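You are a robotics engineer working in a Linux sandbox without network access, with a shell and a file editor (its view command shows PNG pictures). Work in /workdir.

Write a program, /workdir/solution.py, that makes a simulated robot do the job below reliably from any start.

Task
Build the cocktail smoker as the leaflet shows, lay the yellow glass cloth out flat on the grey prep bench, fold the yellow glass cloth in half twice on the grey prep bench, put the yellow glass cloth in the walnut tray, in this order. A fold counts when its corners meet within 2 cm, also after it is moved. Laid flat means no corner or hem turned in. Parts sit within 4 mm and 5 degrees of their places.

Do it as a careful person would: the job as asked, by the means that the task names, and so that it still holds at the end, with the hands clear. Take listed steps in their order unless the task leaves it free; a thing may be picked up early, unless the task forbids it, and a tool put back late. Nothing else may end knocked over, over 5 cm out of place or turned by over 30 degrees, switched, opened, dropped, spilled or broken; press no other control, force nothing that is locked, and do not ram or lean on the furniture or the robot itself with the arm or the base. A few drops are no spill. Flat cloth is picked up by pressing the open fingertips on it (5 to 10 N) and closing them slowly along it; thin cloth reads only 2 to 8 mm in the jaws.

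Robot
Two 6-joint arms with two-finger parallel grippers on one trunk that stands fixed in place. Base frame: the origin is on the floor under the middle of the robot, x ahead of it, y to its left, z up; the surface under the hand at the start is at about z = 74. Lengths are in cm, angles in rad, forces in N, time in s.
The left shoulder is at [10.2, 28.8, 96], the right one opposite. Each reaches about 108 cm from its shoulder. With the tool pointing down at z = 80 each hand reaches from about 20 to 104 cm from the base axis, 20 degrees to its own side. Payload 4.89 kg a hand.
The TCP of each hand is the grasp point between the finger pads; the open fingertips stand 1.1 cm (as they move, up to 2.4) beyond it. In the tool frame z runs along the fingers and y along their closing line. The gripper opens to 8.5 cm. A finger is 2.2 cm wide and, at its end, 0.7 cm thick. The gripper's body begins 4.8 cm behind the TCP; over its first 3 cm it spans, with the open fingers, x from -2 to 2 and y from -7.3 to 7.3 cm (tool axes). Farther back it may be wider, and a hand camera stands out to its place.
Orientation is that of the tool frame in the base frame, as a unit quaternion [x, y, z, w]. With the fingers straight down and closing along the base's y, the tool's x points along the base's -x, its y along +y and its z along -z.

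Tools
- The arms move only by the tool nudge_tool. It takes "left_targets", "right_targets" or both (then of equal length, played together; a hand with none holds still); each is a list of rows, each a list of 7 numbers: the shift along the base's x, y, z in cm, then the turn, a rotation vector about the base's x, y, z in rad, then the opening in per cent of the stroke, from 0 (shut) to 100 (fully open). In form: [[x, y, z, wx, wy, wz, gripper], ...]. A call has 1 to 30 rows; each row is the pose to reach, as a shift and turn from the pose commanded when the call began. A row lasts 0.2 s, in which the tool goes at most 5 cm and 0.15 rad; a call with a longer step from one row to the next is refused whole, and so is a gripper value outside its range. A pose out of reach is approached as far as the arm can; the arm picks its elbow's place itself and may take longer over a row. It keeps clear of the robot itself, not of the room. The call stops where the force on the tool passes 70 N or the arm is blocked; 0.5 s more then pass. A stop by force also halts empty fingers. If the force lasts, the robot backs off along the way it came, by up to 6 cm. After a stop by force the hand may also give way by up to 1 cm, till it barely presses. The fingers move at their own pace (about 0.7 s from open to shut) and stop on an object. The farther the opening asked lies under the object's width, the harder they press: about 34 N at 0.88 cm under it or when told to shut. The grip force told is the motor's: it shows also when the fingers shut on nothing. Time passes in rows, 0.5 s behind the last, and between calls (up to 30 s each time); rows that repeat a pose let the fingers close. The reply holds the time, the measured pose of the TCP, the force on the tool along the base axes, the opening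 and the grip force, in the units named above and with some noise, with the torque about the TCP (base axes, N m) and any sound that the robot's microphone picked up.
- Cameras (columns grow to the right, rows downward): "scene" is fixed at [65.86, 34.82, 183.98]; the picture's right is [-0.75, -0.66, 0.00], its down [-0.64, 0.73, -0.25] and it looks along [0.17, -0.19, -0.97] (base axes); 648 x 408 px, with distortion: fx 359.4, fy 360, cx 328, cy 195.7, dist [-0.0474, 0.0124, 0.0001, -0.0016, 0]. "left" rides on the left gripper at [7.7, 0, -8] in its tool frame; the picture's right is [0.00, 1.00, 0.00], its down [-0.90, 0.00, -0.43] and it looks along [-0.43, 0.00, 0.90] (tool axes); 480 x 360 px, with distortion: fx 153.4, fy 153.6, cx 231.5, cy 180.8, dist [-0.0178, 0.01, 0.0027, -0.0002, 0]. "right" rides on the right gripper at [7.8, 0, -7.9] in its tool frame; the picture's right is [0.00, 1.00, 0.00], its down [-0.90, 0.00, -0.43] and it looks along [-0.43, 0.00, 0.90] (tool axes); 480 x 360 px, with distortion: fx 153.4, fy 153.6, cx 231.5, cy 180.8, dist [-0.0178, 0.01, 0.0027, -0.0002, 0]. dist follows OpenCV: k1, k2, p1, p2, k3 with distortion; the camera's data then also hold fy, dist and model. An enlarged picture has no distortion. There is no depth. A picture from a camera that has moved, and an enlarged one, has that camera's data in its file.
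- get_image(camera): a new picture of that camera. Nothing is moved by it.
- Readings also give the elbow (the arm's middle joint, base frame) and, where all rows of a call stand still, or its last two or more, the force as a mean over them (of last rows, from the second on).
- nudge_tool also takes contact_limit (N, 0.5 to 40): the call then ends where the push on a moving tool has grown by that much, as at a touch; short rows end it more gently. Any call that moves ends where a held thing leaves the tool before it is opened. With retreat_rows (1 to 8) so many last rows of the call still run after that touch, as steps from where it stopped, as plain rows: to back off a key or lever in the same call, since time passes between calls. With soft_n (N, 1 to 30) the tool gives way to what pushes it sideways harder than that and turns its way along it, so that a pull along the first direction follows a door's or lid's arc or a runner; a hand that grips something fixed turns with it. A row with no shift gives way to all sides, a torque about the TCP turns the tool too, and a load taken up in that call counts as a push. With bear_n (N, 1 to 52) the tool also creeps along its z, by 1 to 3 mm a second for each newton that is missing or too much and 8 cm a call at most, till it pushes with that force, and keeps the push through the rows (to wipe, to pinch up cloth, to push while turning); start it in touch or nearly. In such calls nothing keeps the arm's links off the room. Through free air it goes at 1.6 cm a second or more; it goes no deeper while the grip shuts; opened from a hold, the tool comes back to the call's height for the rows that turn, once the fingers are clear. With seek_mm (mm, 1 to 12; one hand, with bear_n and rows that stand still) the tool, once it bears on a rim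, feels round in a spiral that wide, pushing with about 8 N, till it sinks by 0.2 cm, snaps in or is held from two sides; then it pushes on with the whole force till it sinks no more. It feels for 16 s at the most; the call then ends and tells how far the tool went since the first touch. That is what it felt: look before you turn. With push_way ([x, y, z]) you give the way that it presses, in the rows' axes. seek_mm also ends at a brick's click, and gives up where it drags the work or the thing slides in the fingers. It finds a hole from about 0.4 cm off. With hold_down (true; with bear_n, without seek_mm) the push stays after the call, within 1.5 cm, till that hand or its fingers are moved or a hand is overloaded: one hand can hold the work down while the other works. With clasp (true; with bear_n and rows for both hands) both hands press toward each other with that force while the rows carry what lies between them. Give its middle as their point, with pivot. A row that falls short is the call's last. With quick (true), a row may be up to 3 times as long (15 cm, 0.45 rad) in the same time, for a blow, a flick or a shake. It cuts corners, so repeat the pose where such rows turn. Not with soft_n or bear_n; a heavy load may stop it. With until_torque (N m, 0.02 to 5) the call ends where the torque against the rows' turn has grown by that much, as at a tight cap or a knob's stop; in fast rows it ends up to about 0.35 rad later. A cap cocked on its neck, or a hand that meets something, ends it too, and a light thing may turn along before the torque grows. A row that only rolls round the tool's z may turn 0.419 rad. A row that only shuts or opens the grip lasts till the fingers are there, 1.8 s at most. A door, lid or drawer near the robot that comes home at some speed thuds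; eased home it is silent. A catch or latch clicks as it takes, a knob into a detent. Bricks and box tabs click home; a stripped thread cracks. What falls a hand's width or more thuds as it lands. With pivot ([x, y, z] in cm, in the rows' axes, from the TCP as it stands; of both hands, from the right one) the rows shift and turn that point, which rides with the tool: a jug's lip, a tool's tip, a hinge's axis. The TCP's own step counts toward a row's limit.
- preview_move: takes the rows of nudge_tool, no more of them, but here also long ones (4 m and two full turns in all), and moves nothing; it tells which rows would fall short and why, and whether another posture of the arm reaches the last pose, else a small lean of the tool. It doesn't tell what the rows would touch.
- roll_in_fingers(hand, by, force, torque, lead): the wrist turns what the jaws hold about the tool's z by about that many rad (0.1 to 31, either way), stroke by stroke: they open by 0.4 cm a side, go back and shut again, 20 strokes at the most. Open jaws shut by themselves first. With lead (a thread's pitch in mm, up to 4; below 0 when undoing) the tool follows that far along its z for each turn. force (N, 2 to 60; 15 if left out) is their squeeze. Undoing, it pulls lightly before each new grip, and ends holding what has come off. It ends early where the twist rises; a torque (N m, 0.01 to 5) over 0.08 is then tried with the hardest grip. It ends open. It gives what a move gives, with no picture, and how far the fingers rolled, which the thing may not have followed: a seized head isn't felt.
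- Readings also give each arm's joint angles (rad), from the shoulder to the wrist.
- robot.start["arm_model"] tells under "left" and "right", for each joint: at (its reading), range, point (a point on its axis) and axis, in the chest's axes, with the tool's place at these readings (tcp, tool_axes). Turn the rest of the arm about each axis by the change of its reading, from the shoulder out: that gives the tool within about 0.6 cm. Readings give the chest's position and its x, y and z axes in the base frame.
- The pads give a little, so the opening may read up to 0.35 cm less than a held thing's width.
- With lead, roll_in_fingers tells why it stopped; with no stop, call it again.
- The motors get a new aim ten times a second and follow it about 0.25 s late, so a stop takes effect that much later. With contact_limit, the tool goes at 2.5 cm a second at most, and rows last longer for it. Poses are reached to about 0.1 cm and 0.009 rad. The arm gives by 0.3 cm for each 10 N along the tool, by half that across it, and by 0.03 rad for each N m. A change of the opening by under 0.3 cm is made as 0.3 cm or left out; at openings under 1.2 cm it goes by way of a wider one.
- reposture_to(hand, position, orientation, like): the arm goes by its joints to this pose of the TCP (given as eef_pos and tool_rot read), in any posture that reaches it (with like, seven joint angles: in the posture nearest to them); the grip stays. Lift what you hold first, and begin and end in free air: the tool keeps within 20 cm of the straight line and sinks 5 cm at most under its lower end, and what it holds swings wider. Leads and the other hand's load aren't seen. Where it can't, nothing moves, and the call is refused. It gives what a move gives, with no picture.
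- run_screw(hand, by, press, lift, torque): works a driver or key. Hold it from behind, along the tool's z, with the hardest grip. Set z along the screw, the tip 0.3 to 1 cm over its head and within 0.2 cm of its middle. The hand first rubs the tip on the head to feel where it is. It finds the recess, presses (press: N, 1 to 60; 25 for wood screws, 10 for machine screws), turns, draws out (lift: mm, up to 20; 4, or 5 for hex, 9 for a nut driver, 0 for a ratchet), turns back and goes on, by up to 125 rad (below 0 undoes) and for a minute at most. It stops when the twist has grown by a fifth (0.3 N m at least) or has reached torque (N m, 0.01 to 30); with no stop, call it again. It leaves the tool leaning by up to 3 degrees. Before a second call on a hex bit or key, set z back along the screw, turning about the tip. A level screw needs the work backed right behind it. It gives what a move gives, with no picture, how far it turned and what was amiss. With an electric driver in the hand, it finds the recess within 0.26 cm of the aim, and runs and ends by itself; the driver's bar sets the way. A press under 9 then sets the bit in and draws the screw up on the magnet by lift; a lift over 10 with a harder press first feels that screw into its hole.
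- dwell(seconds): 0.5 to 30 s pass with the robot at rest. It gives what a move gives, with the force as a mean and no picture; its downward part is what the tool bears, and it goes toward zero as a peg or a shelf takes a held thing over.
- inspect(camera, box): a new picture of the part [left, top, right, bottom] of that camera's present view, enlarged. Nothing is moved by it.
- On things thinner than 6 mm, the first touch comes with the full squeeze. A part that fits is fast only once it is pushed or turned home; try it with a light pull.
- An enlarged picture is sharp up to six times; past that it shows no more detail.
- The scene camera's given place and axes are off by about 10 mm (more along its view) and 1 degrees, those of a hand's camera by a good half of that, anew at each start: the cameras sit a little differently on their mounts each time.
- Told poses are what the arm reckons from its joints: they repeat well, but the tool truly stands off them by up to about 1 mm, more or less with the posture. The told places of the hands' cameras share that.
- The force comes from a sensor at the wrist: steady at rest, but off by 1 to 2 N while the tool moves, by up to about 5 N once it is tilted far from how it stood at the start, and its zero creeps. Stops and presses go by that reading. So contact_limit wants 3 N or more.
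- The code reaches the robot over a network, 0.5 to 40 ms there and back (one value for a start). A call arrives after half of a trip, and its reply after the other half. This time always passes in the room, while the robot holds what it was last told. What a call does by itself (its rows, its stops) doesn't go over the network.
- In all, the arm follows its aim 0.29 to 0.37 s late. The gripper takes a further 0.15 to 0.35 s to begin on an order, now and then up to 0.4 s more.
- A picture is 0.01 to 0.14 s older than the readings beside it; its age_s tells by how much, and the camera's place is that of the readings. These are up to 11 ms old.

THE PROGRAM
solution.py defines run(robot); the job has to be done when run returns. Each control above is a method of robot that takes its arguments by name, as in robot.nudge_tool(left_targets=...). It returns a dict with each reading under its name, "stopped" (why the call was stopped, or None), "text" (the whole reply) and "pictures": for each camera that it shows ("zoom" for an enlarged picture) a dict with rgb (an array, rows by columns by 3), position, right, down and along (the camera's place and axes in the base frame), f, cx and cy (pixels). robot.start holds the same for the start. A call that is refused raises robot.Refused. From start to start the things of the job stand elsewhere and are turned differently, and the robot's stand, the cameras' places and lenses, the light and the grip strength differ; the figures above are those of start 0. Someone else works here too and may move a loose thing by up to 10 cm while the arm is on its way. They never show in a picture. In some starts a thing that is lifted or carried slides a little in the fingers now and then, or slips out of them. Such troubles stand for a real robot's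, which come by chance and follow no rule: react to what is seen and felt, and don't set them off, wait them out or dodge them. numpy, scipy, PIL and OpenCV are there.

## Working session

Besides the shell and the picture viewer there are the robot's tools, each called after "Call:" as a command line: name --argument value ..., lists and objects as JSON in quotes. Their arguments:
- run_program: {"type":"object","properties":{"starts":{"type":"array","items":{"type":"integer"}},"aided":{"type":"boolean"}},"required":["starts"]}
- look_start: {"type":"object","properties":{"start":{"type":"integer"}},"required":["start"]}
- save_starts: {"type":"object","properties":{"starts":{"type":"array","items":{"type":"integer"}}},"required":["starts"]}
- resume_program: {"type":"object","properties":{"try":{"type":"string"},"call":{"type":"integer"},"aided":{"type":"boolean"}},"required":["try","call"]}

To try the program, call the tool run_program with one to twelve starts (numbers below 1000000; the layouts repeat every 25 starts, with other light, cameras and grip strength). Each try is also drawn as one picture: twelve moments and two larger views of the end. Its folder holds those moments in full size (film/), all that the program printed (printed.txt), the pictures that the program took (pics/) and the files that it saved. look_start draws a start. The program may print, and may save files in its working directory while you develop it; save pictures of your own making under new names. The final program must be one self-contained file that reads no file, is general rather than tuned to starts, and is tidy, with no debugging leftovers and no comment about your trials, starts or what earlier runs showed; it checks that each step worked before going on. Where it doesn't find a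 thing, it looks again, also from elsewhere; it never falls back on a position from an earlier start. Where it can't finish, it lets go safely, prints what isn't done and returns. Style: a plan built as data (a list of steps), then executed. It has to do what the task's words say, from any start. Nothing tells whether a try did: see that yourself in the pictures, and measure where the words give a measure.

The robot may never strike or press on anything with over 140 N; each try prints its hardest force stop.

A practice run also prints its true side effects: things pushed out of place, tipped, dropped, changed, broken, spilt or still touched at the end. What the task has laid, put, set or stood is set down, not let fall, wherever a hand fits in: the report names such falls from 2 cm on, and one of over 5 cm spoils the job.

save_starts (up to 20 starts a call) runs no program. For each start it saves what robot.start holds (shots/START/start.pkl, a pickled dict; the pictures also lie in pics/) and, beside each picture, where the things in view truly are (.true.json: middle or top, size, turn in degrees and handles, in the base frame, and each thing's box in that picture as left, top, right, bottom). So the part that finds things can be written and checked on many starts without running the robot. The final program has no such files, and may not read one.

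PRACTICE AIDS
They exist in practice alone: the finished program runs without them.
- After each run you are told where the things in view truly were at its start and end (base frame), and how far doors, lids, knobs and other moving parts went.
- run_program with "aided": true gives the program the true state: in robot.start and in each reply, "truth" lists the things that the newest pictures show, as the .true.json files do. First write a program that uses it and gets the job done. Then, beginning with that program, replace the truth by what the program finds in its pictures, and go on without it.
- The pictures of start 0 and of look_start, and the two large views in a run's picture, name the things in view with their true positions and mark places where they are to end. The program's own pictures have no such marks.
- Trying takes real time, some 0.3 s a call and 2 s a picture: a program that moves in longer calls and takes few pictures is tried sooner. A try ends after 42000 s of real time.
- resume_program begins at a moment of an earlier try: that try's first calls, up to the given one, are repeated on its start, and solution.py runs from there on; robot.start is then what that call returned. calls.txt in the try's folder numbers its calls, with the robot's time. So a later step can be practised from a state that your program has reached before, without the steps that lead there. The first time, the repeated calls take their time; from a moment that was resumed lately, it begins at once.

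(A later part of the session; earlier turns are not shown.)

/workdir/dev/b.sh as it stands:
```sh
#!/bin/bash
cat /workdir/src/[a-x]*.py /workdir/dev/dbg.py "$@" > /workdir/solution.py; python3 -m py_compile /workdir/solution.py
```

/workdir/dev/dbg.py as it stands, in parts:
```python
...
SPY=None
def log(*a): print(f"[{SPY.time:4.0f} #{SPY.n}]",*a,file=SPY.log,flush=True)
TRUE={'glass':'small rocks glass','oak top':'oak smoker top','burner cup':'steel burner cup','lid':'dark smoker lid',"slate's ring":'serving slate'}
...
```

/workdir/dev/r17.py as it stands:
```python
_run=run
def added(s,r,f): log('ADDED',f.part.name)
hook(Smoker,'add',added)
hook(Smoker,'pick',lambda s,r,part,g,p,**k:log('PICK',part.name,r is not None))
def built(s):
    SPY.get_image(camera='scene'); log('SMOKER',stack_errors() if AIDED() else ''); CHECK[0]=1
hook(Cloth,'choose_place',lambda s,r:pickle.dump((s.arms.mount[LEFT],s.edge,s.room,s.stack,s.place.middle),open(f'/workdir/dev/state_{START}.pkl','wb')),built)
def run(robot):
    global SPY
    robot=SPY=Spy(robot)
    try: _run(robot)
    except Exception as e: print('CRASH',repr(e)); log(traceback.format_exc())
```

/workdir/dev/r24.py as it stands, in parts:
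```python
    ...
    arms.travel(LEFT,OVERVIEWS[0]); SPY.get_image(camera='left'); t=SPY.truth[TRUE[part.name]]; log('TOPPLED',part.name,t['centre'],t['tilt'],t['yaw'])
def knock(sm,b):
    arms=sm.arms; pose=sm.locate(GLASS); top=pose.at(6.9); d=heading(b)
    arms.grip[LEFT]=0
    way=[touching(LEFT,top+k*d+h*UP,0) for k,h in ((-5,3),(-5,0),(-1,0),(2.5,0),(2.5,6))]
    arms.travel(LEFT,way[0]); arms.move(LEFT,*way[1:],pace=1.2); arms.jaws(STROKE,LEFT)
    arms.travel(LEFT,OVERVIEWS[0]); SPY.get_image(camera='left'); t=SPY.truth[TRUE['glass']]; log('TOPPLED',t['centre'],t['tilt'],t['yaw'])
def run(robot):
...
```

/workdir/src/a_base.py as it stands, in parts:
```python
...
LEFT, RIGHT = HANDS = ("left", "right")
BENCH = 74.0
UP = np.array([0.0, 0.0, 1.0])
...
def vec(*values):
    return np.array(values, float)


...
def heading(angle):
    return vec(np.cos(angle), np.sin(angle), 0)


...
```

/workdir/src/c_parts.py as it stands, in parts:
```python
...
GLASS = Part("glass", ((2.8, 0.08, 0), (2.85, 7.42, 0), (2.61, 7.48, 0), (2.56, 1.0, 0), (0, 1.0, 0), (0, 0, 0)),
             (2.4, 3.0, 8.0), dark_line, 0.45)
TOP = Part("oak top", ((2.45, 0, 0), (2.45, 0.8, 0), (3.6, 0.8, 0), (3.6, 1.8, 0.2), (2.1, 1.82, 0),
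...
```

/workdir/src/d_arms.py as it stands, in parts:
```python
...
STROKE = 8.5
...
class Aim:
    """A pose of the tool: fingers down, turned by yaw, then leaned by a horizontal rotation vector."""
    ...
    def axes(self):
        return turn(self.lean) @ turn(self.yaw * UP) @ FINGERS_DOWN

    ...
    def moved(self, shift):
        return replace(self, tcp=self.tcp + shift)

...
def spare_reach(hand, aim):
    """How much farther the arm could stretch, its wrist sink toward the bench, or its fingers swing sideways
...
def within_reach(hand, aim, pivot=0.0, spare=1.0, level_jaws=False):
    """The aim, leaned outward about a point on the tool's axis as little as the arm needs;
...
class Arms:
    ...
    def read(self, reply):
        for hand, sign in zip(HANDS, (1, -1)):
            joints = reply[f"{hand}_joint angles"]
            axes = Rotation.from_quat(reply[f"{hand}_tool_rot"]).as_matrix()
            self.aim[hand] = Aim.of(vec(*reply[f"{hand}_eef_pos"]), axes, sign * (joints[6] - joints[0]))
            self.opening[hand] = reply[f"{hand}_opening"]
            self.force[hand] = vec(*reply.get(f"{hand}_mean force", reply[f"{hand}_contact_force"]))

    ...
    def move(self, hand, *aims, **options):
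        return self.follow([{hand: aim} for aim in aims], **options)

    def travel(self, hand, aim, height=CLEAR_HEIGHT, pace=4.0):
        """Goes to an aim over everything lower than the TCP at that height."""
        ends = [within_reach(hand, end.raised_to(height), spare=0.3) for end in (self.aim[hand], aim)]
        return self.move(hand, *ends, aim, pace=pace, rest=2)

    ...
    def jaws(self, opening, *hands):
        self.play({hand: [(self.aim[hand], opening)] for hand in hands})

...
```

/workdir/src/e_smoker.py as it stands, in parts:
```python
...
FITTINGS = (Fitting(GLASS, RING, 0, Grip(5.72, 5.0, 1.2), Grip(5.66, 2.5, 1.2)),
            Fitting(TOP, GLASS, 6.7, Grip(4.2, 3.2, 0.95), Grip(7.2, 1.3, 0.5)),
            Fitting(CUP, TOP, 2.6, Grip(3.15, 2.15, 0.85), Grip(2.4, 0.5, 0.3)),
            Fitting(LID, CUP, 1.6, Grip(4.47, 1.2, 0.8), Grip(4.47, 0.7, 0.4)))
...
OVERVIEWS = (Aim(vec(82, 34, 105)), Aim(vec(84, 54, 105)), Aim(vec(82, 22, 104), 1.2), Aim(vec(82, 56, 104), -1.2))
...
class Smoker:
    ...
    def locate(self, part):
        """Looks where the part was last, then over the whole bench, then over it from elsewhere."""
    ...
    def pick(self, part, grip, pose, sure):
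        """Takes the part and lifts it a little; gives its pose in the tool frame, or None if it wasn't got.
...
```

```bash
cd /workdir; python3 - <<'E'
p='dev/r24.py'; s=open(p).read()
a=s.index("def knock"); b=s.index("    arms.travel(LEFT,OVERVIEWS[0]); SPY.get_image(camera='left'); t=SPY.truth[TRUE['glass']]")
s=s[:a]+"""def knock(sm,arg):
    x,y,b=arg; arms=sm.arms; g=FITTINGS[0].grip
    held=sm.pick(GLASS,g,sm.locate(GLASS),False) or sm.pick(GLASS,g,sm.locate(GLASS),True)
    a=Aim(vec(x,y,BENCH+6.0),b,0.88*heading(b+np.pi/2)); log('spare',spare_reach(LEFT,a))
    arms.travel(LEFT,within_reach(LEFT,Aim(a.tcp+5*UP,b/2)),88,pace=3); arms.move(LEFT,a.moved(3*UP),a,pace=1.5); arms.jaws(STROKE,LEFT)
    arms.move(LEFT,a.moved(4*UP-2*a.axes[:,2]),pace=1.5); arms.move(LEFT,within_reach(LEFT,Aim(a.tcp+12*UP,b/2)))
"""+s[b:]
open(p,'w').write(s)
E
echo '{"only":1,"knock":{"8":[95.5,66,-1.35],"33":[97,66,-1.5],"14":[97,68,-1.3],"39":[99,68,-1.7],"0":[99,62,-1.4],"20":[100,60,-1.9]}}' > dev/par.json; dev/b.sh dev/r24.py
```

```text
(no output)
```

Call:
run_program --starts '[8,33,14,39,0,20]' --aided true

```text
start 8: the program ran to its end; ended at 85 s after 42 calls; force stops 0; side effects: smk glass is still touched; picture: runs/085_start8/film.png
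truly, at the start (base frame, cm): serving slate middle [66.8, 35.5, 75.1], turned 20.0 degrees; small rocks glass middle [95.2, 54.0, 77.8], turned 26.0 degrees; oak smoker top middle [95.3, 35.2, 77.0], turned -61.0 degrees; steel burner cup middle [82.1, 46.2, 76.2], turned 39.0 degrees; dark smoker lid middle [82.3, 31.8, 75.9], turned 37.0 degrees; yellow glass cloth middle [81.9, 3.7, 76.0], its own corners [[84.1, -5.0, 74.1], [72.7, 2.8, 74.4], [70.1, -0.6, 74.4], [95.0, 7.1, 74.1]], 34% lying open; grey prep bench top [96.8, 7.3, 74.0], turned -90.0 degrees; cloth tray top [78.0, -30.0, 74.6], turned -97.0 degrees; walnut tray middle [78.0, -30.0, 75.3], turned -97.0 degrees
truly, at the end (base frame, cm): serving slate middle [66.8, 35.5, 75.1], turned 20.0 degrees; small rocks glass middle [95.3, 67.0, 81.9], turned -36.0 degrees; oak smoker top middle [95.3, 35.2, 77.0], turned -61.0 degrees; steel burner cup middle [82.1, 46.2, 76.2], turned 39.0 degrees; dark smoker lid middle [82.3, 31.8, 75.9], turned 37.0 degrees; yellow glass cloth middle [81.9, 3.7, 76.0], its own corners [[84.1, -5.0, 74.1], [72.7, 2.8, 74.4], [70.1, -0.6, 74.4], [95.0, 7.1, 74.1]], 34% lying open; grey prep bench top [96.8, 7.3, 74.0], turned -90.0 degrees; cloth tray top [78.0, -30.0, 74.6], turned -97.0 degrees; smoker board middle [88.7, 38.5, 74.4], turned -86.0 degrees; smoker leaflet middle [120.1, 43.5, 87.3], turned -85.0 degrees; walnut tray middle [78.0, -30.0, 75.3], turned -97.0 degrees; small white bowl middle [65.3, -57.2, 75.4], turned 180.0 degrees; cedar block middle [78.3, -64.2, 78.9], turned -90.0 degrees
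TROUBLE OutOfReach("the left hand didn't get to [96. 66. 80.]")

start 33: the program ran to its end; ended at 169 s after 90 calls; force stops 0; side effects: none; picture: runs/085_start33/film.png
truly, at the start (base frame, cm): serving slate middle [66.8, 35.5, 75.1], turned 20.0 degrees; small rocks glass middle [95.2, 54.0, 77.8], turned 26.0 degrees; oak smoker top middle [95.3, 35.2, 77.0], turned -61.0 degrees; steel burner cup middle [82.1, 46.2, 76.2], turned 39.0 degrees; dark smoker lid middle [82.3, 31.8, 75.9], turned 37.0 degrees; yellow glass cloth middle [81.9, 3.7, 76.0], its own corners [[84.1, -5.0, 74.1], [72.7, 2.8, 74.4], [70.1, -0.6, 74.4], [95.0, 7.1, 74.1]], 34% lying open; grey prep bench top [96.8, 7.3, 74.0], turned -90.0 degrees; cloth tray top [78.0, -30.0, 74.6], turned -97.0 degrees; walnut tray middle [78.0, -30.0, 75.3], turned -97.0 degrees
truly, at the end (base frame, cm): serving slate middle [66.8, 35.5, 75.1], turned 20.0 degrees; small rocks glass middle [66.7, 35.6, 79.2], turned 48.0 degrees; oak smoker top middle [95.3, 35.2, 77.0], turned -61.0 degrees; steel burner cup middle [82.1, 46.2, 76.2], turned 39.0 degrees; dark smoker lid middle [82.3, 31.8, 75.9], turned 37.0 degrees; yellow glass cloth middle [81.9, 3.7, 76.0], its own corners [[84.1, -5.0, 74.1], [72.7, 2.8, 74.4], [70.1, -0.6, 74.4], [95.0, 7.1, 74.1]], 34% lying open; grey prep bench top [96.8, 7.3, 74.0], turned -90.0 degrees; cloth tray top [78.0, -30.0, 74.6], turned -97.0 degrees; smoker board middle [88.7, 38.5, 74.4], turned -86.0 degrees; walnut tray middle [78.0, -30.0, 75.3], turned -97.0 degrees; small white bowl middle [65.3, -57.2, 75.4], turned 180.0 degrees; cedar block middle [78.3, -64.2, 78.9], turned -90.0 degrees

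start 14: the program ran to its end; ended at 85 s after 42 calls; force stops 0; side effects: smk glass is still touched; picture: runs/085_start14/film.png
truly, at the start (base frame, cm): serving slate middle [67.8, 35.7, 75.1], turned 117.0 degrees; small rocks glass middle [96.2, 59.2, 77.8], turned 29.0 degrees; oak smoker top middle [90.4, 36.1, 77.0], turned -123.0 degrees; steel burner cup middle [83.9, 51.4, 76.2], turned -114.0 degrees; dark smoker lid middle [81.8, 39.0, 75.9], turned 176.0 degrees; yellow glass cloth middle [81.9, 8.7, 76.0], its own corners [[84.1, 0.0, 74.1], [72.7, 7.8, 74.4], [70.1, 4.4, 74.4], [95.0, 12.1, 74.1]], 34% lying open; grey prep bench top [96.8, 12.3, 74.0], turned -90.0 degrees; cloth tray top [75.6, -26.2, 74.6], turned -83.0 degrees; smoker board middle [87.1, 43.1, 74.4], turned -94.0 degrees; walnut tray middle [75.6, -26.2, 75.3], turned -83.0 degrees
truly, at the end (base frame, cm): serving slate middle [67.8, 35.7, 75.1], turned 117.0 degrees; small rocks glass middle [96.6, 68.7, 82.4], turned -20.0 degrees; oak smoker top middle [90.4, 36.1, 77.0], turned -123.0 degrees; steel burner cup middle [83.9, 51.4, 76.2], turned -114.0 degrees; dark smoker lid middle [81.8, 39.0, 75.9], turned 176.0 degrees; yellow glass cloth middle [81.9, 8.7, 76.0], its own corners [[84.1, 0.0, 74.1], [72.7, 7.8, 74.4], [70.1, 4.4, 74.4], [95.0, 12.1, 74.1]], 34% lying open; grey prep bench top [96.8, 12.3, 74.0], turned -90.0 degrees; cloth tray top [75.6, -26.2, 74.6], turned -83.0 degrees; smoker leaflet middle [117.9, 49.9, 87.3], turned -72.0 degrees; smoker board middle [87.1, 43.1, 74.4], turned -94.0 degrees; small white bowl middle [65.3, -52.2, 75.4], turned 180.0 degrees; walnut tray middle [75.6, -26.2, 75.3], turned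 -83.0 degrees; cedar block middle [78.3, -59.2, 78.9], turned -90.0 degrees
TROUBLE OutOfReach("the left hand didn't get to [97. 68. 80.]")

start 39: the program ran to its end; ended at 233 s after 118 calls; force stops 0; side effects: none; picture: runs/085_start39/film.png
truly, at the start (base frame, cm): serving slate middle [67.8, 35.7, 75.1], turned 117.0 degrees; small rocks glass middle [96.2, 59.2, 77.8], turned 29.0 degrees; oak smoker top middle [90.4, 36.1, 77.0], turned -123.0 degrees; steel burner cup middle [83.9, 51.4, 76.2], turned -114.0 degrees; dark smoker lid middle [81.8, 39.0, 75.9], turned 176.0 degrees; yellow glass cloth middle [81.9, 8.7, 76.0], its own corners [[84.1, 0.0, 74.1], [72.7, 7.8, 74.4], [70.1, 4.4, 74.4], [95.0, 12.1, 74.1]], 34% lying open; grey prep bench top [96.8, 12.3, 74.0], turned -90.0 degrees; cloth tray top [75.6, -26.2, 74.6], turned -83.0 degrees; smoker board middle [87.1, 43.1, 74.4], turned -94.0 degrees; walnut tray middle [75.6, -26.2, 75.3], turned -83.0 degrees
truly, at the end (base frame, cm): serving slate middle [67.8, 35.7, 75.1], turned 117.0 degrees; small rocks glass middle [67.7, 35.7, 79.2], turned -119.0 degrees; oak smoker top middle [90.4, 36.1, 77.0], turned -123.0 degrees; steel burner cup middle [83.9, 51.4, 76.2], turned -114.0 degrees; dark smoker lid middle [81.8, 39.0, 75.9], turned 176.0 degrees; yellow glass cloth middle [81.9, 8.7, 76.0], its own corners [[84.1, 0.0, 74.1], [72.7, 7.8, 74.4], [70.1, 4.4, 74.4], [95.0, 12.1, 74.1]], 34% lying open; grey prep bench top [96.8, 12.3, 74.0], turned -90.0 degrees; cloth tray top [75.6, -26.2, 74.6], turned -83.0 degrees; smoker board middle [87.1, 43.1, 74.4], turned -94.0 degrees; small white bowl middle [65.3, -52.2, 75.4], turned 180.0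 degrees; walnut tray middle [75.6, -26.2, 75.3], turned -83.0 degrees; cedar block middle [78.3, -59.2, 78.9], turned -90.0 degrees

start 0: the program ran to its end; ended at 83 s after 42 calls; force stops 0; side effects: smk glass is still touched; picture: runs/085_start0/film.png
truly, at the start (base frame, cm): serving slate middle [67.6, 31.7, 75.1], turned -116.0 degrees; small rocks glass middle [90.2, 48.8, 77.8], turned -44.0 degrees; oak smoker top middle [93.7, 28.8, 77.0], turned -179.0 degrees; steel burner cup middle [84.3, 37.9, 76.2], turned -179.0 degrees; dark smoker lid middle [83.4, 31.5, 75.9], turned 87.0 degrees; yellow glass cloth middle [81.9, -1.3, 76.0], its own corners [[84.1, -10.0, 74.1], [72.7, -2.2, 74.4], [70.1, -5.6, 74.4], [95.0, 2.1, 74.1]], 34% lying open; grey prep bench top [96.8, 2.3, 74.0], turned -90.0 degrees; cloth tray top [75.5, -36.6, 74.6], turned -86.0 degrees; walnut tray middle [75.5, -36.6, 75.3], turned -86.0 degrees; smoker board middle [89.4, 33.5, 74.4], turned -89.0 degrees
truly, at the end (base frame, cm): serving slate middle [67.6, 31.7, 75.1], turned -116.0 degrees; small rocks glass middle [99.0, 62.7, 82.4], turned -101.0 degrees; oak smoker top middle [93.7, 28.8, 77.0], turned -179.0 degrees; steel burner cup middle [84.3, 37.9, 76.2], turned -179.0 degrees; dark smoker lid middle [83.4, 31.5, 75.9], turned 87.0 degrees; yellow glass cloth middle [81.9, -1.3, 76.0], its own corners [[84.1, -10.0, 74.1], [72.7, -2.2, 74.4], [70.1, -5.6, 74.4], [95.0, 2.1, 74.1]], 34% lying open; grey prep bench top [96.8, 2.3, 74.0], turned -90.0 degrees; cloth tray top [75.5, -36.6, 74.6], turned -86.0 degrees; smoker board middle [89.4, 33.5, 74.4], turned -89.0 degrees; walnut tray middle [75.5, -36.6, 75.3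], turned -86.0 degrees; small white bowl middle [65.3, -62.2, 75.4], turned 180.0 degrees; smoker leaflet middle [122.8, 24.7, 87.3], turned -94.0 degrees
TROUBLE OutOfReach("the left hand didn't get to [99. 62. 80.]")

start 20: the program ran to its end; ended at 179 s after 91 calls; force stops 0; side effects: none; picture: runs/085_start20/film.png
truly, at the start (base frame, cm): serving slate middle [65.7, 37.0, 75.1], turned -8.0 degrees; small rocks glass middle [95.0, 39.7, 78.7], turned 35.0 degrees; oak smoker top middle [94.9, 26.3, 76.7], turned -35.0 degrees; steel burner cup middle [81.8, 42.4, 76.2], turned 0.0 degrees; dark smoker lid middle [79.2, 28.4, 75.7], turned -125.0 degrees; yellow glass cloth middle [81.9, -1.3, 76.0], its own corners [[84.1, -10.0, 74.1], [72.7, -2.2, 74.4], [70.1, -5.6, 74.4], [95.0, 2.1, 74.1]], 34% lying open; grey prep bench top [96.8, 2.3, 74.0], turned -90.0 degrees; cloth tray top [78.0, -39.0, 74.6], turned -90.0 degrees; walnut tray middle [78.0, -39.0, 75.3], turned -90.0 degrees
truly, at the end (base frame, cm): serving slate middle [65.7, 37.0, 75.1], turned -8.0 degrees; small rocks glass middle [65.7, 37.2, 79.2], turned 80.0 degrees; oak smoker top middle [94.9, 26.3, 76.7], turned -35.0 degrees; steel burner cup middle [81.8, 42.4, 76.2], turned 0.0 degrees; dark smoker lid middle [79.2, 28.4, 75.7], turned -125.0 degrees; yellow glass cloth middle [81.9, -1.3, 76.0], its own corners [[84.1, -10.0, 74.1], [72.7, -2.2, 74.4], [70.1, -5.6, 74.4], [95.0, 2.1, 74.1]], 34% lying open; grey prep bench top [96.8, 2.3, 74.0], turned -90.0 degrees; cloth tray top [78.0, -39.0, 74.6], turned -90.0 degrees; smoker board middle [88.0, 36.4, 74.4], turned -83.0 degrees; walnut tray middle [78.0, -39.0, 75.3], turned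 -90.0 degrees; small white bowl middle [65.3, -62.2, 75.4], turned 180.0 degrees
```

```bash
cd /workdir; for s in 8 33 14 39 0 20; do echo "== $s"; sed -n '/spare/,$p' runs/085_start$s/log.txt | grep -vE "stays glass True|feel 0.0" | cut -c1-130 | head -24; done
```

```text
== 8
[  79 #15] spare -1.1047466961477568
[  85 #17]    SHORT ['left hand out of reach, approached as far as the arm can: row 8 (row 8: joint 3 at its end (1 is at the shou
[  85 #17] Traceback (most recent call last):
  File "solution.py", line 1714, in run
    if k==0 and str(START) in P.get('knock',{}): knock(sm,P['knock'][str(START)])
                                                 ~~~~~^^^^^^^^^^^^^^^^^^^^^^^^^^^
  File "solution.py", line 1704, in knock
    arms.travel(LEFT,within_reach(LEFT,Aim(a.tcp+5*UP,b/2)),88,pace=3); arms.move(LEFT,a.moved(3*UP),a,pace=1.5); arms.jaws(STROKE
                                                                        ~~~~~~~~~^^^^^^^^^^^^^^^^^^^^^^^^^^^^^^^
  File "solution.py", line 550, in move
    return self.follow([{hand: aim} for aim in aims], **options)
           ~~~~~~~~~~~^^^^^^^^^^^^^^^^^^^^^^^^^^^^^^^^^^^^^^^^^^
  File "solution.py", line 547, in follow
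    return self.play({hand: r + r[-1:] * rest for hand, r in rows.items()}, **options)
           ~~~~~~~~~^^^^^^^^^^^^^^^^^^^^^^^^^^^^^^^^^^^^^^^^^^^^^^^^^^^^^^^^^^^^^^^^^^
  File "solution.py", line 533, in play
    raise OutOfReach(f"the {hand} hand didn't get to {np.round(end.tcp)}")
<run_path>.OutOfReach: the left hand didn't get to [96. 66. 80.]

== 33
[  75 #15] spare 0.04421022190977908
[  77 #16]    STOP stopped in row 5 (left hand): the held thing left the tool; the commanded pose is now the measured one
[  91 #21] TOPPLED [92.5, 61.5, 76.8] 89 26.0
[  97 #23] fit     glass        [95.88 55.35 76.21] t94 s0.05 err [ 3.38 -6.15 -0.59] tilt 89 -473.95
[ 134 #27] fit     glass        [92.46 61.67 76.91] t90 s0.59 err [-0.04  0.17  0.11] tilt 89 95.42
[ 134 #27] plan_grasp (array([91.8, 63.1, 77.5]), -1.12, -0.46)
[ 147 #32] pick True 5.7
[ 147 #32] plan_setting (array([67.2, 35.1, 80.7]), -0.85, 1.12)
[ 157 #36] feel 0.59
[ 169 #42] fit     glass        [66.77 35.64 79.21] t1 s0.78 err [0.07 0.04 0.01] tilt 0 298.83
[ 169 #42] ADDED glass
== 14
[  80 #15] spare -3.7045102890490824
[  85 #17]    SHORT ['left hand out of reach, approached as far as the arm can: row 5 (row 5: joint 3 at its end (1 is at the shou
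[  85 #17] Traceback (most recent call last):
  File "solution.py", line 1714, in run
    if k==0 and str(START) in P.get('knock',{}): knock(sm,P['knock'][str(START)])
                                                 ~~~~~^^^^^^^^^^^^^^^^^^^^^^^^^^^
  File "solution.py", line 1704, in knock
    arms.travel(LEFT,within_reach(LEFT,Aim(a.tcp+5*UP,b/2)),88,pace=3); arms.move(LEFT,a.moved(3*UP),a,pace=1.5); arms.jaws(STROKE
                                                                        ~~~~~~~~~^^^^^^^^^^^^^^^^^^^^^^^^^^^^^^^
  File "solution.py", line 550, in move
    return self.follow([{hand: aim} for aim in aims], **options)
           ~~~~~~~~~~~^^^^^^^^^^^^^^^^^^^^^^^^^^^^^^^^^^^^^^^^^^
  File "solution.py", line 547, in follow
    return self.play({hand: r + r[-1:] * rest for hand, r in rows.items()}, **options)
           ~~~~~~~~~^^^^^^^^^^^^^^^^^^^^^^^^^^^^^^^^^^^^^^^^^^^^^^^^^^^^^^^^^^^^^^^^^^
  File "solution.py", line 533, in play
    raise OutOfReach(f"the {hand} hand didn't get to {np.round(end.tcp)}")
<run_path>.OutOfReach: the left hand didn't get to [97. 68. 80.]

== 39
[ 134 #26] spare 0.8610784808712992
[ 151 #32] TOPPLED [100.2, 64.9, 76.8] 90 -4.0
[ 158 #34] fit     glass        [98.43 65.07 77.08] t7 s0.12 err [-1.77  0.17  0.28] tilt 90 -405.73
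[ 197 #38] fit     glass        [100.2   64.85  76.75] t90 s0.47 err [ 0.   -0.05 -0.05] tilt 90 -28.2
[ 197 #38] plan_grasp (array([100.1,  63.3,  77.3]), 1.56, -0.45)
[ 210 #43] pick True 5.64
[ 210 #43] plan_setting (array([68.1, 36.2, 80.7]), 1.03, 1.12)
[ 220 #47] feel 0.42
[ 233 #53] fit     glass        [67.72 35.77 79.14] t0 s0.76 err [ 0.02  0.07 -0.06] tilt 0 278.69
[ 233 #53] ADDED glass
== 0
[  78 #15] spare -3.5483026869710272
[  83 #17]    SHORT ['left hand out of reach, approached as far as the arm can: row 5 (row 5: joint 3 at its end (1 is at the shou
[  83 #17] Traceback (most recent call last):
  File "solution.py", line 1714, in run
    if k==0 and str(START) in P.get('knock',{}): knock(sm,P['knock'][str(START)])
                                                 ~~~~~^^^^^^^^^^^^^^^^^^^^^^^^^^^
  File "solution.py", line 1704, in knock
    arms.travel(LEFT,within_reach(LEFT,Aim(a.tcp+5*UP,b/2)),88,pace=3); arms.move(LEFT,a.moved(3*UP),a,pace=1.5); arms.jaws(STROKE
                                                                        ~~~~~~~~~^^^^^^^^^^^^^^^^^^^^^^^^^^^^^^^
  File "solution.py", line 550, in move
    return self.follow([{hand: aim} for aim in aims], **options)
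           ~~~~~~~~~~~^^^^^^^^^^^^^^^^^^^^^^^^^^^^^^^^^^^^^^^^^^
  File "solution.py", line 547, in follow
    return self.play({hand: r + r[-1:] * rest for hand, r in rows.items()}, **options)
           ~~~~~~~~~^^^^^^^^^^^^^^^^^^^^^^^^^^^^^^^^^^^^^^^^^^^^^^^^^^^^^^^^^^^^^^^^^^
  File "solution.py", line 533, in play
    raise OutOfReach(f"the {hand} hand didn't get to {np.round(end.tcp)}")
<run_path>.OutOfReach: the left hand didn't get to [99. 62. 80.]

== 20
[  78 #15] spare 1.9708299729803391
[  94 #21] TOPPLED [98.6, 57.1, 76.9] 89 -21.0
[ 100 #23] fit     glass        [93.27 42.   75.14] t83 s0.03 err [ -5.33 -15.1   -1.76] tilt 89 -455.45
[ 139 #27] fit     glass        [98.59 57.27 76.95] t89 s0.51 err [-0.01  0.17  0.05] tilt 89 11.31
[ 139 #27] plan_grasp (array([98.1, 55.8, 77.6]), 1.21, -0.43)
[ 148 #30] feel 0.11
[ 151 #32] pick True 5.72
[ 151 #32] plan_setting (array([65.3, 36.8, 80.8]), -2.45, 1.12)
[ 166 #37] feel 0.46
[ 179 #43] fit     glass        [65.74 37.26 79.25] t0 s0.75 err [0.04 0.06 0.05] tilt 0 269.21
[ 179 #43] ADDED glass
```

```bash
cd /workdir; sed -i 's/(2.4, 3.0, 8.0), dark_line, 0.45)/(2.4, 3.0, 8.0), dark_line, 0.4)/' src/c_parts.py; grep -n "dark_line, 0" src/c_parts.py; grep -n "_FOLD = " src/g_cloth.py; rm -rf dev/src_085; cp -r src dev/src_085; echo '{}' > dev/par.json; dev/b.sh dev/r4.py dev/dbg2.py dev/r17.py; ls runs | tail -3
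```

```text
74:             (2.4, 3.0, 8.0), dark_line, 0.4)
111:FIRST_FOLD = Fold(CLOTH, 14, 0, vec(-0.1, 0.1), SLACK_ARC, vec(-0.45, -0.2, 0))
112:SECOND_FOLD = Fold(vec(CLOTH[1], CLOTH[0] / 2), 0, -np.pi / 2, vec(0.1, 0.15), TAUT_ARC, vec(-0.5, 0.05, 0))
085_start33
085_start39
085_start8
```

Call:
run_program --starts '[2010,2011,2012,2013,2015,2017,2018,2019,2021,2022,2023,2024]' --aided true

```text
start 2010: the program ran to its end; ended at 717 s after 309 calls; force stops 0; side effects: none; picture: runs/086_start2010/film.png
truly, at the start (base frame, cm): serving slate middle [67.2, 53.3, 75.1], turned 4.0 degrees; small rocks glass middle [86.1, 63.8, 77.8], turned 22.0 degrees; oak smoker top middle [92.3, 42.7, 77.0], turned -8.0 degrees; steel burner cup middle [82.3, 48.8, 76.2], turned 99.0 degrees; dark smoker lid middle [82.5, 40.6, 75.9], turned -144.0 degrees; yellow glass cloth middle [81.9, 13.7, 76.0], its own corners [[84.1, 5.0, 74.1], [72.7, 12.8, 74.4], [70.1, 9.4, 74.4], [95.0, 17.1, 74.1]], 34% lying open; grey prep bench top [96.8, 17.3, 74.0], turned -90.0 degrees; cloth tray top [77.9, -20.2, 74.6], turned -97.0 degrees; walnut tray middle [77.9, -20.2, 75.3], turned -97.0 degrees
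truly, at the end (base frame, cm): serving slate middle [67.2, 53.3, 75.1], turned 4.0 degrees; small rocks glass middle [67.1, 53.3, 79.2], turned 23.0 degrees; oak smoker top middle [67.1, 53.3, 84.2], turned -9.0 degrees; yellow glass cloth middle [77.6, -19.7, 74.9], its own corners [[68.1, -25.4, 75.3], [68.1, -25.8, 75.1], [68.5, -26.1, 75.0], [68.6, -26.3, 74.7]], 27% lying open; grey prep bench top [96.8, 17.3, 74.0], turned -90.0 degrees; cloth tray top [77.9, -20.2, 74.6], turned -97.0 degrees; small white bowl middle [65.3, -47.2, 75.4], turned 180.0 degrees; cedar block middle [78.3, -54.2, 78.9], turned -90.0 degrees; walnut tray middle [77.9, -20.2, 75.3], turned -97.0 degrees; smoker board middle [87.2, 47.0, 74.4], turned -97.0 degrees
The job is done.

start 2011: the program ran to its end; ended at 717 s after 309 calls; force stops 0; side effects: none; picture: runs/086_start2011/film.png
truly, at the start (base frame, cm): serving slate middle [66.9, 54.8, 75.1], turned -33.0 degrees; small rocks glass middle [93.5, 63.1, 78.7], turned 91.0 degrees; oak smoker top middle [94.2, 48.8, 77.0], turned -177.0 degrees; steel burner cup middle [82.8, 59.9, 76.2], turned -169.0 degrees; dark smoker lid middle [81.2, 48.6, 75.9], turned 0.0 degrees; yellow glass cloth middle [82.0, 18.7, 76.0], its own corners [[84.1, 10.0, 74.1], [72.7, 17.8, 74.4], [70.1, 14.4, 74.4], [95.0, 22.1, 74.1]], 34% lying open; grey prep bench top [96.8, 22.3, 74.0], turned -90.0 degrees; cloth tray top [77.1, -17.6, 74.6], turned -88.0 degrees
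truly, at the end (base frame, cm): serving slate middle [66.9, 54.8, 75.1], turned -33.0 degrees; small rocks glass middle [66.9, 54.8, 79.2], turned 91.0 degrees; oak smoker top middle [66.9, 54.7, 84.2], turned -177.0 degrees; dark smoker lid middle [66.7, 54.6, 87.3], turned 0.0 degrees; yellow glass cloth middle [76.3, -17.2, 74.9], its own corners [[67.6, -24.1, 75.2], [67.9, -25.1, 75.2], [67.9, -25.1, 75.0], [68.5, -25.3, 74.7]], 27% lying open; grey prep bench top [96.8, 22.3, 74.0], turned -90.0 degrees; cloth tray top [77.1, -17.6, 74.6], turned -88.0 degrees; small white bowl middle [65.3, -42.2, 75.4], turned 180.0 degrees; cedar block middle [78.3, -49.2, 78.9], turned -90.0 degrees; walnut tray middle [77.1, -17.6, 75.3], turned -88.0 degrees; smoker board middle [86.3, 55.9, 74.4], turned -93.0 degrees
The job is done.

start 2012: the program ran to its end; ended at 737 s after 326 calls; force stops 0; side effects: none; picture: runs/086_start2012/film.png
truly, at the start (base frame, cm): serving slate middle [66.5, 29.5, 75.1], turned 153.0 degrees; small rocks glass middle [97.3, 46.6, 77.8], turned 87.0 degrees; oak smoker top middle [93.3, 29.8, 77.0], turned 135.0 degrees; steel burner cup middle [82.5, 22.5, 75.4], turned 174.0 degrees; dark smoker lid middle [82.8, 43.8, 75.9], turned 151.0 degrees; yellow glass cloth middle [81.9, -1.3, 76.0], its own corners [[84.1, -10.0, 74.1], [72.7, -2.2, 74.4], [70.1, -5.6, 74.4], [95.0, 2.1, 74.1]], 34% lying open; grey prep bench top [96.8, 2.3, 74.0], turned -90.0 degrees; cloth tray top [76.7, -36.6, 74.6], turned -85.0 degrees
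truly, at the end (base frame, cm): serving slate middle [66.5, 29.5, 75.1], turned 153.0 degrees; small rocks glass middle [66.5, 29.6, 79.2], turned 87.0 degrees; oak smoker top middle [66.6, 29.6, 84.2], turned 135.0 degrees; dark smoker lid middle [66.6, 29.6, 87.3], turned 151.0 degrees; yellow glass cloth middle [76.7, -35.9, 75.0], its own corners [[68.3, -42.7, 75.5], [68.5, -43.2, 75.4], [67.9, -43.3, 75.4], [67.7, -43.3, 74.8]], 27% lying open; grey prep bench top [96.8, 2.3, 74.0], turned -90.0 degrees; cloth tray top [76.7, -36.6, 74.6], turned -85.0 degrees; walnut tray middle [76.7, -36.6, 75.3], turned -85.0 degrees; smoker board middle [86.8, 34.7, 74.4], turned -90.0 degrees; small white bowl middle [65.3, -62.2, 75.4], turned 180.0 degrees
The job is done.

start 2013: the program ran to its end; ended at 707 s after 309 calls; force stops 0; side effects: none; picture: runs/086_start2013/film.png
truly, at the start (base frame, cm): serving slate middle [68.5, 44.1, 75.1], turned 103.0 degrees; small rocks glass middle [91.9, 58.7, 78.7], turned 71.0 degrees; oak smoker top middle [93.6, 41.3, 77.0], turned -69.0 degrees; steel burner cup middle [84.0, 52.8, 76.2], turned -170.0 degrees; dark smoker lid middle [83.6, 46.7, 75.9], turned -170.0 degrees; yellow glass cloth middle [81.9, 13.7, 76.0], its own corners [[84.1, 5.0, 74.1], [72.7, 12.8, 74.4], [70.1, 9.4, 74.4], [95.0, 17.1, 74.1]], 34% lying open; grey prep bench top [96.8, 17.3, 74.0], turned -90.0 degrees; cloth tray top [77.3, -23.7, 74.6], turned -81.0 degrees; smoker board middle [89.7, 49.3, 74.4], turned -80.0 degrees; walnut tray middle [77.3, -23.7, 75.3], turned -81.0 degrees
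truly, at the end (base frame, cm): serving slate middle [68.5, 44.1, 75.1], turned 103.0 degrees; small rocks glass middle [68.5, 44.1, 79.2], turned 71.0 degrees; oak smoker top middle [68.5, 44.1, 84.2], turned -70.0 degrees; dark smoker lid middle [68.5, 44.2, 87.3], turned -170.0 degrees; yellow glass cloth middle [77.1, -23.4, 74.9], its own corners [[69.3, -31.4, 75.4], [69.5, -31.7, 75.4], [69.3, -31.8, 75.2], [69.5, -32.0, 74.7]], 26% lying open; grey prep bench top [96.8, 17.3, 74.0], turned -90.0 degrees; cloth tray top [77.3, -23.7, 74.6], turned -81.0 degrees; small white bowl middle [65.3, -47.2, 75.4], turned 180.0 degrees; cedar block middle [78.3, -54.2, 78.9], turned -90.0 degrees; walnut tray middle [77.3, -23.7, 75.3], turned -81.0 degrees; smoker board middle [89.7, 49.3, 74.4], turned -80.0 degrees
The job is done.

start 2015: the program ran to its end; ended at 783 s after 338 calls; force stops 0; side effects: none; picture: runs/086_start2015/film.png
truly, at the start (base frame, cm): serving slate middle [67.3, 31.6, 75.1], turned -65.0 degrees; small rocks glass middle [93.8, 53.9, 77.8], turned -91.0 degrees; oak smoker top middle [93.0, 30.3, 77.0], turned -47.0 degrees; steel burner cup middle [82.4, 48.2, 76.2], turned 99.0 degrees; dark smoker lid middle [82.8, 38.9, 75.9], turned -118.0 degrees; yellow glass cloth middle [81.9, 3.7, 76.0], its own corners [[84.1, -5.0, 74.1], [72.7, 2.8, 74.4], [70.1, -0.6, 74.4], [95.0, 7.1, 74.1]], 34% lying open; grey prep bench top [96.8, 7.3, 74.0], turned -90.0 degrees; cloth tray top [76.8, -29.6, 74.6], turned -92.0 degrees; walnut tray middle [76.8, -29.6, 75.3], turned -92.0 degrees; smoker board middle [88.3, 39.5, 74.4], turned -93.0 degrees
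truly, at the end (base frame, cm): serving slate middle [67.3, 31.6, 75.1], turned -65.0 degrees; small rocks glass middle [67.3, 31.6, 79.2], turned -91.0 degrees; oak smoker top middle [67.3, 31.6, 84.2], turned -45.0 degrees; dark smoker lid middle [67.2, 31.6, 87.3], turned -117.0 degrees; yellow glass cloth middle [75.7, -29.0, 74.9], its own corners [[66.3, -35.0, 75.2], [66.5, -35.9, 75.2], [66.7, -36.0, 75.1], [67.3, -36.2, 74.7]], 27% lying open; grey prep bench top [96.8, 7.3, 74.0], turned -90.0 degrees; cloth tray top [76.8, -29.6, 74.6], turned -92.0 degrees; walnut tray middle [76.8, -29.6, 75.3], turned -92.0 degrees; small white bowl middle [65.3, -57.2, 75.4], turned 180.0 degrees; smoker board middle [88.3, 39.5, 74.4], turned -93.0 degrees; cedar block middle [78.3, -64.2, 78.9], turned -90.0 degrees
The job is done.

start 2017: the program ran to its end; ended at 716 s after 309 calls; force stops 0; side effects: none; picture: runs/086_start2017/film.png
truly, at the start (base frame, cm): serving slate middle [65.4, 36.7, 75.1], turned -10.0 degrees; small rocks glass middle [88.6, 44.4, 78.7], turned 138.0 degrees; oak smoker top middle [92.3, 27.2, 77.0], turned -26.0 degrees; steel burner cup middle [84.0, 28.7, 76.2], turned 91.0 degrees; dark smoker lid middle [77.2, 28.2, 75.7], turned -27.0 degrees; yellow glass cloth middle [81.9, -1.2, 76.0], its own corners [[84.1, -10.0, 74.1], [72.7, -2.1, 74.4], [70.1, -5.6, 74.4], [95.0, 2.2, 74.1]], 34% lying open; grey prep bench top [96.8, 2.3, 74.0], turned -90.0 degrees; cloth tray top [76.7, -36.8, 74.6], turned -103.0 degrees; walnut tray middle [76.7, -36.8, 75.3], turned -103.0 degrees; smoker board middle [86.8, 35.6, 74.4], turned -90.0 degrees
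truly, at the end (base frame, cm): serving slate middle [65.4, 36.7, 75.1], turned -10.0 degrees; small rocks glass middle [65.3, 36.7, 79.2], turned 137.0 degrees; oak smoker top middle [65.4, 36.7, 84.2], turned -26.0 degrees; dark smoker lid middle [65.4, 36.8, 87.3], turned -25.0 degrees; yellow glass cloth middle [76.3, -37.1, 75.0], its own corners [[65.6, -41.2, 75.6], [65.6, -41.9, 75.2], [66.7, -42.2, 75.2], [66.8, -42.5, 74.8]], 27% lying open; grey prep bench top [96.8, 2.3, 74.0], turned -90.0 degrees; cloth tray top [76.7, -36.8, 74.6], turned -103.0 degrees; walnut tray middle [76.7, -36.8, 75.3], turned -103.0 degrees; smoker board middle [86.8, 35.6, 74.4], turned -90.0 degrees; small white bowl middle [65.3, -62.2, 75.4], turned 180.0 degrees
The job is done.

start 2018: the program ran to its end; ended at 766 s after 340 calls; force stops 0; side effects: none; picture: runs/086_start2018/film.png
truly, at the start (base frame, cm): serving slate middle [67.0, 40.6, 75.1], turned 93.0 degrees; small rocks glass middle [95.5, 54.9, 78.4], turned 109.0 degrees; oak smoker top middle [93.7, 35.5, 77.0], turned 110.0 degrees; steel burner cup middle [82.0, 47.9, 76.2], turned -178.0 degrees; dark smoker lid middle [83.6, 35.4, 75.9], turned -119.0 degrees; yellow glass cloth middle [81.9, 8.7, 76.0], its own corners [[84.1, 0.0, 74.1], [72.7, 7.8, 74.4], [70.1, 4.4, 74.4], [95.0, 12.1, 74.1]], 34% lying open; grey prep bench top [96.8, 12.3, 74.0], turned -90.0 degrees; cloth tray top [77.3, -29.1, 74.6], turned -91.0 degrees; walnut tray middle [77.3, -29.1, 75.3], turned -91.0 degrees; smoker board middle [87.2, 43.6, 74.4], turned -88.0 degrees
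truly, at the end (base frame, cm): serving slate middle [67.0, 40.6, 75.1], turned 93.0 degrees; small rocks glass middle [66.9, 40.6, 79.2], turned 74.0 degrees; oak smoker top middle [67.0, 40.7, 84.2], turned 109.0 degrees; dark smoker lid middle [66.9, 40.8, 87.3], turned -119.0 degrees; yellow glass cloth middle [77.1, -29.1, 74.9], its own corners [[67.9, -35.5, 75.5], [68.0, -35.8, 75.3], [67.9, -36.0, 75.2], [67.8, -35.8, 74.7]], 26% lying open; grey prep bench top [96.8, 12.3, 74.0], turned -90.0 degrees; cloth tray top [77.3, -29.1, 74.6], turned -91.0 degrees; small white bowl middle [65.3, -52.2, 75.4], turned 180.0 degrees; walnut tray middle [77.3, -29.1, 75.3], turned -91.0 degrees; smoker board middle [87.2, 43.5, 74.4], turned -88.0 degrees; cedar block middle [78.3, -59.2, 78.9], turned -90.0 degrees
The job is done.

start 2019: the program ran to its end; ended at 744 s after 327 calls; force stops 0; side effects: none; picture: runs/086_start2019/film.png
truly, at the start (base frame, cm): serving slate middle [66.2, 24.9, 75.1], turned -59.0 degrees; small rocks glass middle [95.0, 42.2, 78.6], turned 177.0 degrees; oak smoker top middle [90.9, 28.7, 77.0], turned -71.0 degrees; steel burner cup middle [83.5, 42.4, 76.2], turned -28.0 degrees; dark smoker lid middle [79.8, 26.6, 75.9], turned -90.0 degrees; yellow glass cloth middle [81.9, -1.3, 76.0], its own corners [[84.1, -10.0, 74.1], [72.7, -2.2, 74.4], [70.1, -5.6, 74.4], [95.0, 2.1, 74.1]], 34% lying open; grey prep bench top [96.8, 2.3, 74.0], turned -90.0 degrees; cloth tray top [75.6, -33.1, 74.6], turned -97.0 degrees; smoker board middle [86.1, 35.0, 74.4], turned -91.0 degrees; walnut tray middle [75.6, -33.1, 75.3], turned -97.0 degrees
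truly, at the end (base frame, cm): serving slate middle [66.2, 24.9, 75.1], turned -59.0 degrees; small rocks glass middle [66.2, 24.9, 79.2], turned 178.0 degrees; oak smoker top middle [66.2, 24.9, 84.2], turned -74.0 degrees; dark smoker lid middle [66.2, 24.9, 87.3], turned -75.0 degrees; yellow glass cloth middle [75.2, -32.5, 74.9], its own corners [[65.9, -38.7, 75.3], [66.1, -39.2, 75.2], [65.9, -39.0, 75.1], [66.1, -39.3, 74.7]], 26% lying open; grey prep bench top [96.8, 2.3, 74.0], turned -90.0 degrees; cloth tray top [75.6, -33.1, 74.6], turned -97.0 degrees; walnut tray middle [75.6, -33.1, 75.3], turned -97.0 degrees; smoker board middle [86.1, 35.0, 74.4], turned -91.0 degrees; small white bowl middle [65.3, -62.2, 75.4], turned 180.0 degrees
The job is done.

start 2021: the program ran to its end; ended at 390 s after 208 calls; force stops 0; side effects: none; picture: runs/086_start2021/film.png
truly, at the start (base frame, cm): serving slate middle [66.9, 30.9, 75.1], turned 134.0 degrees; small rocks glass middle [94.8, 44.9, 78.6], turned 131.0 degrees; oak smoker top middle [91.4, 31.2, 77.0], turned -179.0 degrees; steel burner cup middle [82.1, 34.8, 76.2], turned 106.0 degrees; dark smoker lid middle [80.2, 26.4, 75.9], turned -23.0 degrees; yellow glass cloth middle [81.9, -1.3, 76.0], its own corners [[84.1, -10.0, 74.1], [72.7, -2.2, 74.4], [70.1, -5.6, 74.4], [95.0, 2.1, 74.1]], 34% lying open; grey prep bench top [96.8, 2.3, 74.0], turned -90.0 degrees; cloth tray top [79.3, -32.8, 74.6], turned -91.0 degrees; smoker board middle [87.1, 35.9, 74.4], turned -89.0 degrees; walnut tray middle [79.3, -32.8, 75.3], turned -91.0 degrees
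truly, at the end (base frame, cm): serving slate middle [66.9, 30.9, 75.1], turned 134.0 degrees; small rocks glass middle [66.9, 30.8, 79.2], turned 131.0 degrees; oak smoker top middle [66.9, 30.8, 84.2], turned -179.0 degrees; steel burner cup middle [66.1, 31.8, 87.7], turned 52.0 degrees; dark smoker lid middle [80.2, 26.4, 75.9], turned -23.0 degrees; yellow glass cloth middle [81.9, -1.3, 76.0], its own corners [[84.1, -10.0, 74.1], [72.7, -2.2, 74.4], [70.1, -5.6, 74.4], [95.0, 2.1, 74.1]], 34% lying open; grey prep bench top [96.8, 2.3, 74.0], turned -90.0 degrees; cloth tray top [79.3, -32.8, 74.6], turned -91.0 degrees; walnut tray middle [79.3, -32.8, 75.3], turned -91.0 degrees; smoker board middle [87.1, 35.9, 74.4], turned -89.0 degrees; small white bowl middle [65.3, -62.2, 75.4], turned 180.0 degrees
Couldn't put the burner cup in the oak top: the burner cup wasn't found.
Not done: put the burner cup in the oak top; put the lid on the burner cup; find room for the cloth; lay the cloth out flat; fold the cloth in half; fold the cloth in half again; put the cloth in the tray

start 2022: the program ran to its end; ended at 704 s after 309 calls; force stops 0; side effects: none; picture: runs/086_start2022/film.png
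truly, at the start (base frame, cm): serving slate middle [65.7, 30.8, 75.1], turned 14.0 degrees; small rocks glass middle [91.0, 47.7, 77.8], turned -98.0 degrees; oak smoker top middle [95.2, 26.5, 77.0], turned 170.0 degrees; steel burner cup middle [86.5, 28.6, 76.2], turned 143.0 degrees; dark smoker lid middle [79.5, 25.9, 75.9], turned 78.0 degrees; yellow glass cloth middle [81.9, -1.3, 76.0], its own corners [[84.1, -10.0, 74.1], [72.7, -2.2, 74.4], [70.1, -5.6, 74.4], [95.0, 2.1, 74.1]], 34% lying open; grey prep bench top [96.8, 2.3, 74.0], turned -90.0 degrees; cloth tray top [77.7, -29.1, 74.6], turned -91.0 degrees; walnut tray middle [77.7, -29.1, 75.3], turned -91.0 degrees; smoker board middle [85.8, 33.0, 74.4], turned -81.0 degrees
truly, at the end (base frame, cm): serving slate middle [65.7, 30.8, 75.1], turned 14.0 degrees; small rocks glass middle [65.8, 30.7, 79.2], turned -98.0 degrees; oak smoker top middle [65.8, 30.7, 84.2], turned 170.0 degrees; dark smoker lid middle [65.8, 30.8, 87.3], turned 78.0 degrees; yellow glass cloth middle [77.0, -29.3, 75.0], its own corners [[67.2, -34.6, 75.4], [67.2, -35.5, 75.3], [67.4, -35.7, 75.2], [68.1, -36.1, 74.7]], 27% lying open; grey prep bench top [96.8, 2.3, 74.0], turned -90.0 degrees; cloth tray top [77.7, -29.1, 74.6], turned -91.0 degrees; walnut tray middle [77.7, -29.1, 75.3], turned -91.0 degrees; smoker board middle [85.8, 33.0, 74.4], turned -81.0 degrees; small white bowl middle [65.3, -62.2, 75.4], turned 180.0 degrees
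The job is done.

start 2023: the program ran to its end; ended at 707 s after 309 calls; force stops 0; side effects: none; picture: runs/086_start2023/film.png
truly, at the start (base frame, cm): serving slate middle [65.5, 30.3, 75.1], turned -169.0 degrees; small rocks glass middle [86.2, 53.5, 77.8], turned -153.0 degrees; oak smoker top middle [94.1, 35.8, 77.0], turned 45.0 degrees; steel burner cup middle [83.2, 36.2, 76.2], turned -128.0 degrees; dark smoker lid middle [82.1, 29.1, 75.6], turned -133.0 degrees; yellow glass cloth middle [81.9, 3.7, 76.0], its own corners [[84.1, -5.0, 74.1], [72.7, 2.8, 74.4], [70.1, -0.6, 74.4], [95.0, 7.1, 74.1]], 34% lying open; grey prep bench top [96.8, 7.3, 74.0], turned -90.0 degrees; cloth tray top [74.6, -34.9, 74.6], turned -93.0 degrees; smoker board middle [86.8, 39.8, 74.4], turned -90.0 degrees
truly, at the end (base frame, cm): serving slate middle [65.5, 30.3, 75.1], turned -169.0 degrees; small rocks glass middle [65.6, 30.2, 79.2], turned -153.0 degrees; oak smoker top middle [65.5, 30.2, 84.2], turned 45.0 degrees; dark smoker lid middle [65.6, 30.2, 87.3], turned 152.0 degrees; yellow glass cloth middle [72.9, -35.4, 75.0], its own corners [[64.1, -41.6, 75.4], [64.3, -42.3, 75.4], [63.5, -42.1, 75.4], [63.3, -42.3, 74.8]], 28% lying open; grey prep bench top [96.8, 7.3, 74.0], turned -90.0 degrees; cloth tray top [74.6, -34.9, 74.6], turned -93.0 degrees; walnut tray middle [74.6, -34.9, 75.3], turned -93.0 degrees; small white bowl middle [65.3, -57.2, 75.4], turned 180.0 degrees; smoker board middle [86.8, 39.8, 74.4], turned -90.0 degrees; cedar block middle [78.3, -64.2, 78.9], turned -90.0 degrees
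The job is done.

start 2024: the program ran to its end; ended at 749 s after 326 calls; force stops 0; side effects: none; picture: runs/086_start2024/film.png
truly, at the start (base frame, cm): serving slate middle [68.5, 41.9, 75.1], turned 99.0 degrees; small rocks glass middle [95.5, 47.8, 78.7], turned -117.0 degrees; oak smoker top middle [93.2, 36.2, 77.0], turned 144.0 degrees; steel burner cup middle [81.9, 55.7, 75.5], turned -8.0 degrees; dark smoker lid middle [80.6, 35.4, 75.9], turned -139.0 degrees; yellow glass cloth middle [81.9, 8.7, 76.0], its own corners [[84.1, 0.0, 74.1], [72.7, 7.8, 74.4], [70.1, 4.4, 74.4], [95.0, 12.1, 74.1]], 34% lying open; grey prep bench top [96.8, 12.3, 74.0], turned -90.0 degrees; cloth tray top [75.7, -23.4, 74.6], turned -87.0 degrees; walnut tray middle [75.7, -23.4, 75.3], turned -87.0 degrees; smoker board middle [87.2, 44.1, 74.4], turned -93.0 degrees
truly, at the end (base frame, cm): serving slate middle [68.5, 41.9, 75.1], turned 99.0 degrees; small rocks glass middle [68.5, 41.9, 79.2], turned -117.0 degrees; oak smoker top middle [68.4, 41.9, 84.2], turned 143.0 degrees; dark smoker lid middle [68.4, 41.9, 87.3], turned -139.0 degrees; yellow glass cloth middle [75.8, -22.8, 75.0], its own corners [[67.2, -29.9, 75.5], [67.3, -30.2, 75.4], [67.3, -30.4, 75.3], [67.4, -30.6, 74.8]], 26% lying open; grey prep bench top [96.8, 12.3, 74.0], turned -90.0 degrees; cloth tray top [75.7, -23.4, 74.6], turned -87.0 degrees; small white bowl middle [65.3, -52.2, 75.4], turned 180.0 degrees; walnut tray middle [75.7, -23.4, 75.3], turned -87.0 degrees; smoker board middle [87.2, 44.1, 74.4], turned -93.0 degrees; cedar block middle [78.3, -59.2, 78.9], turned -90.0 degrees
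The job is done.
```

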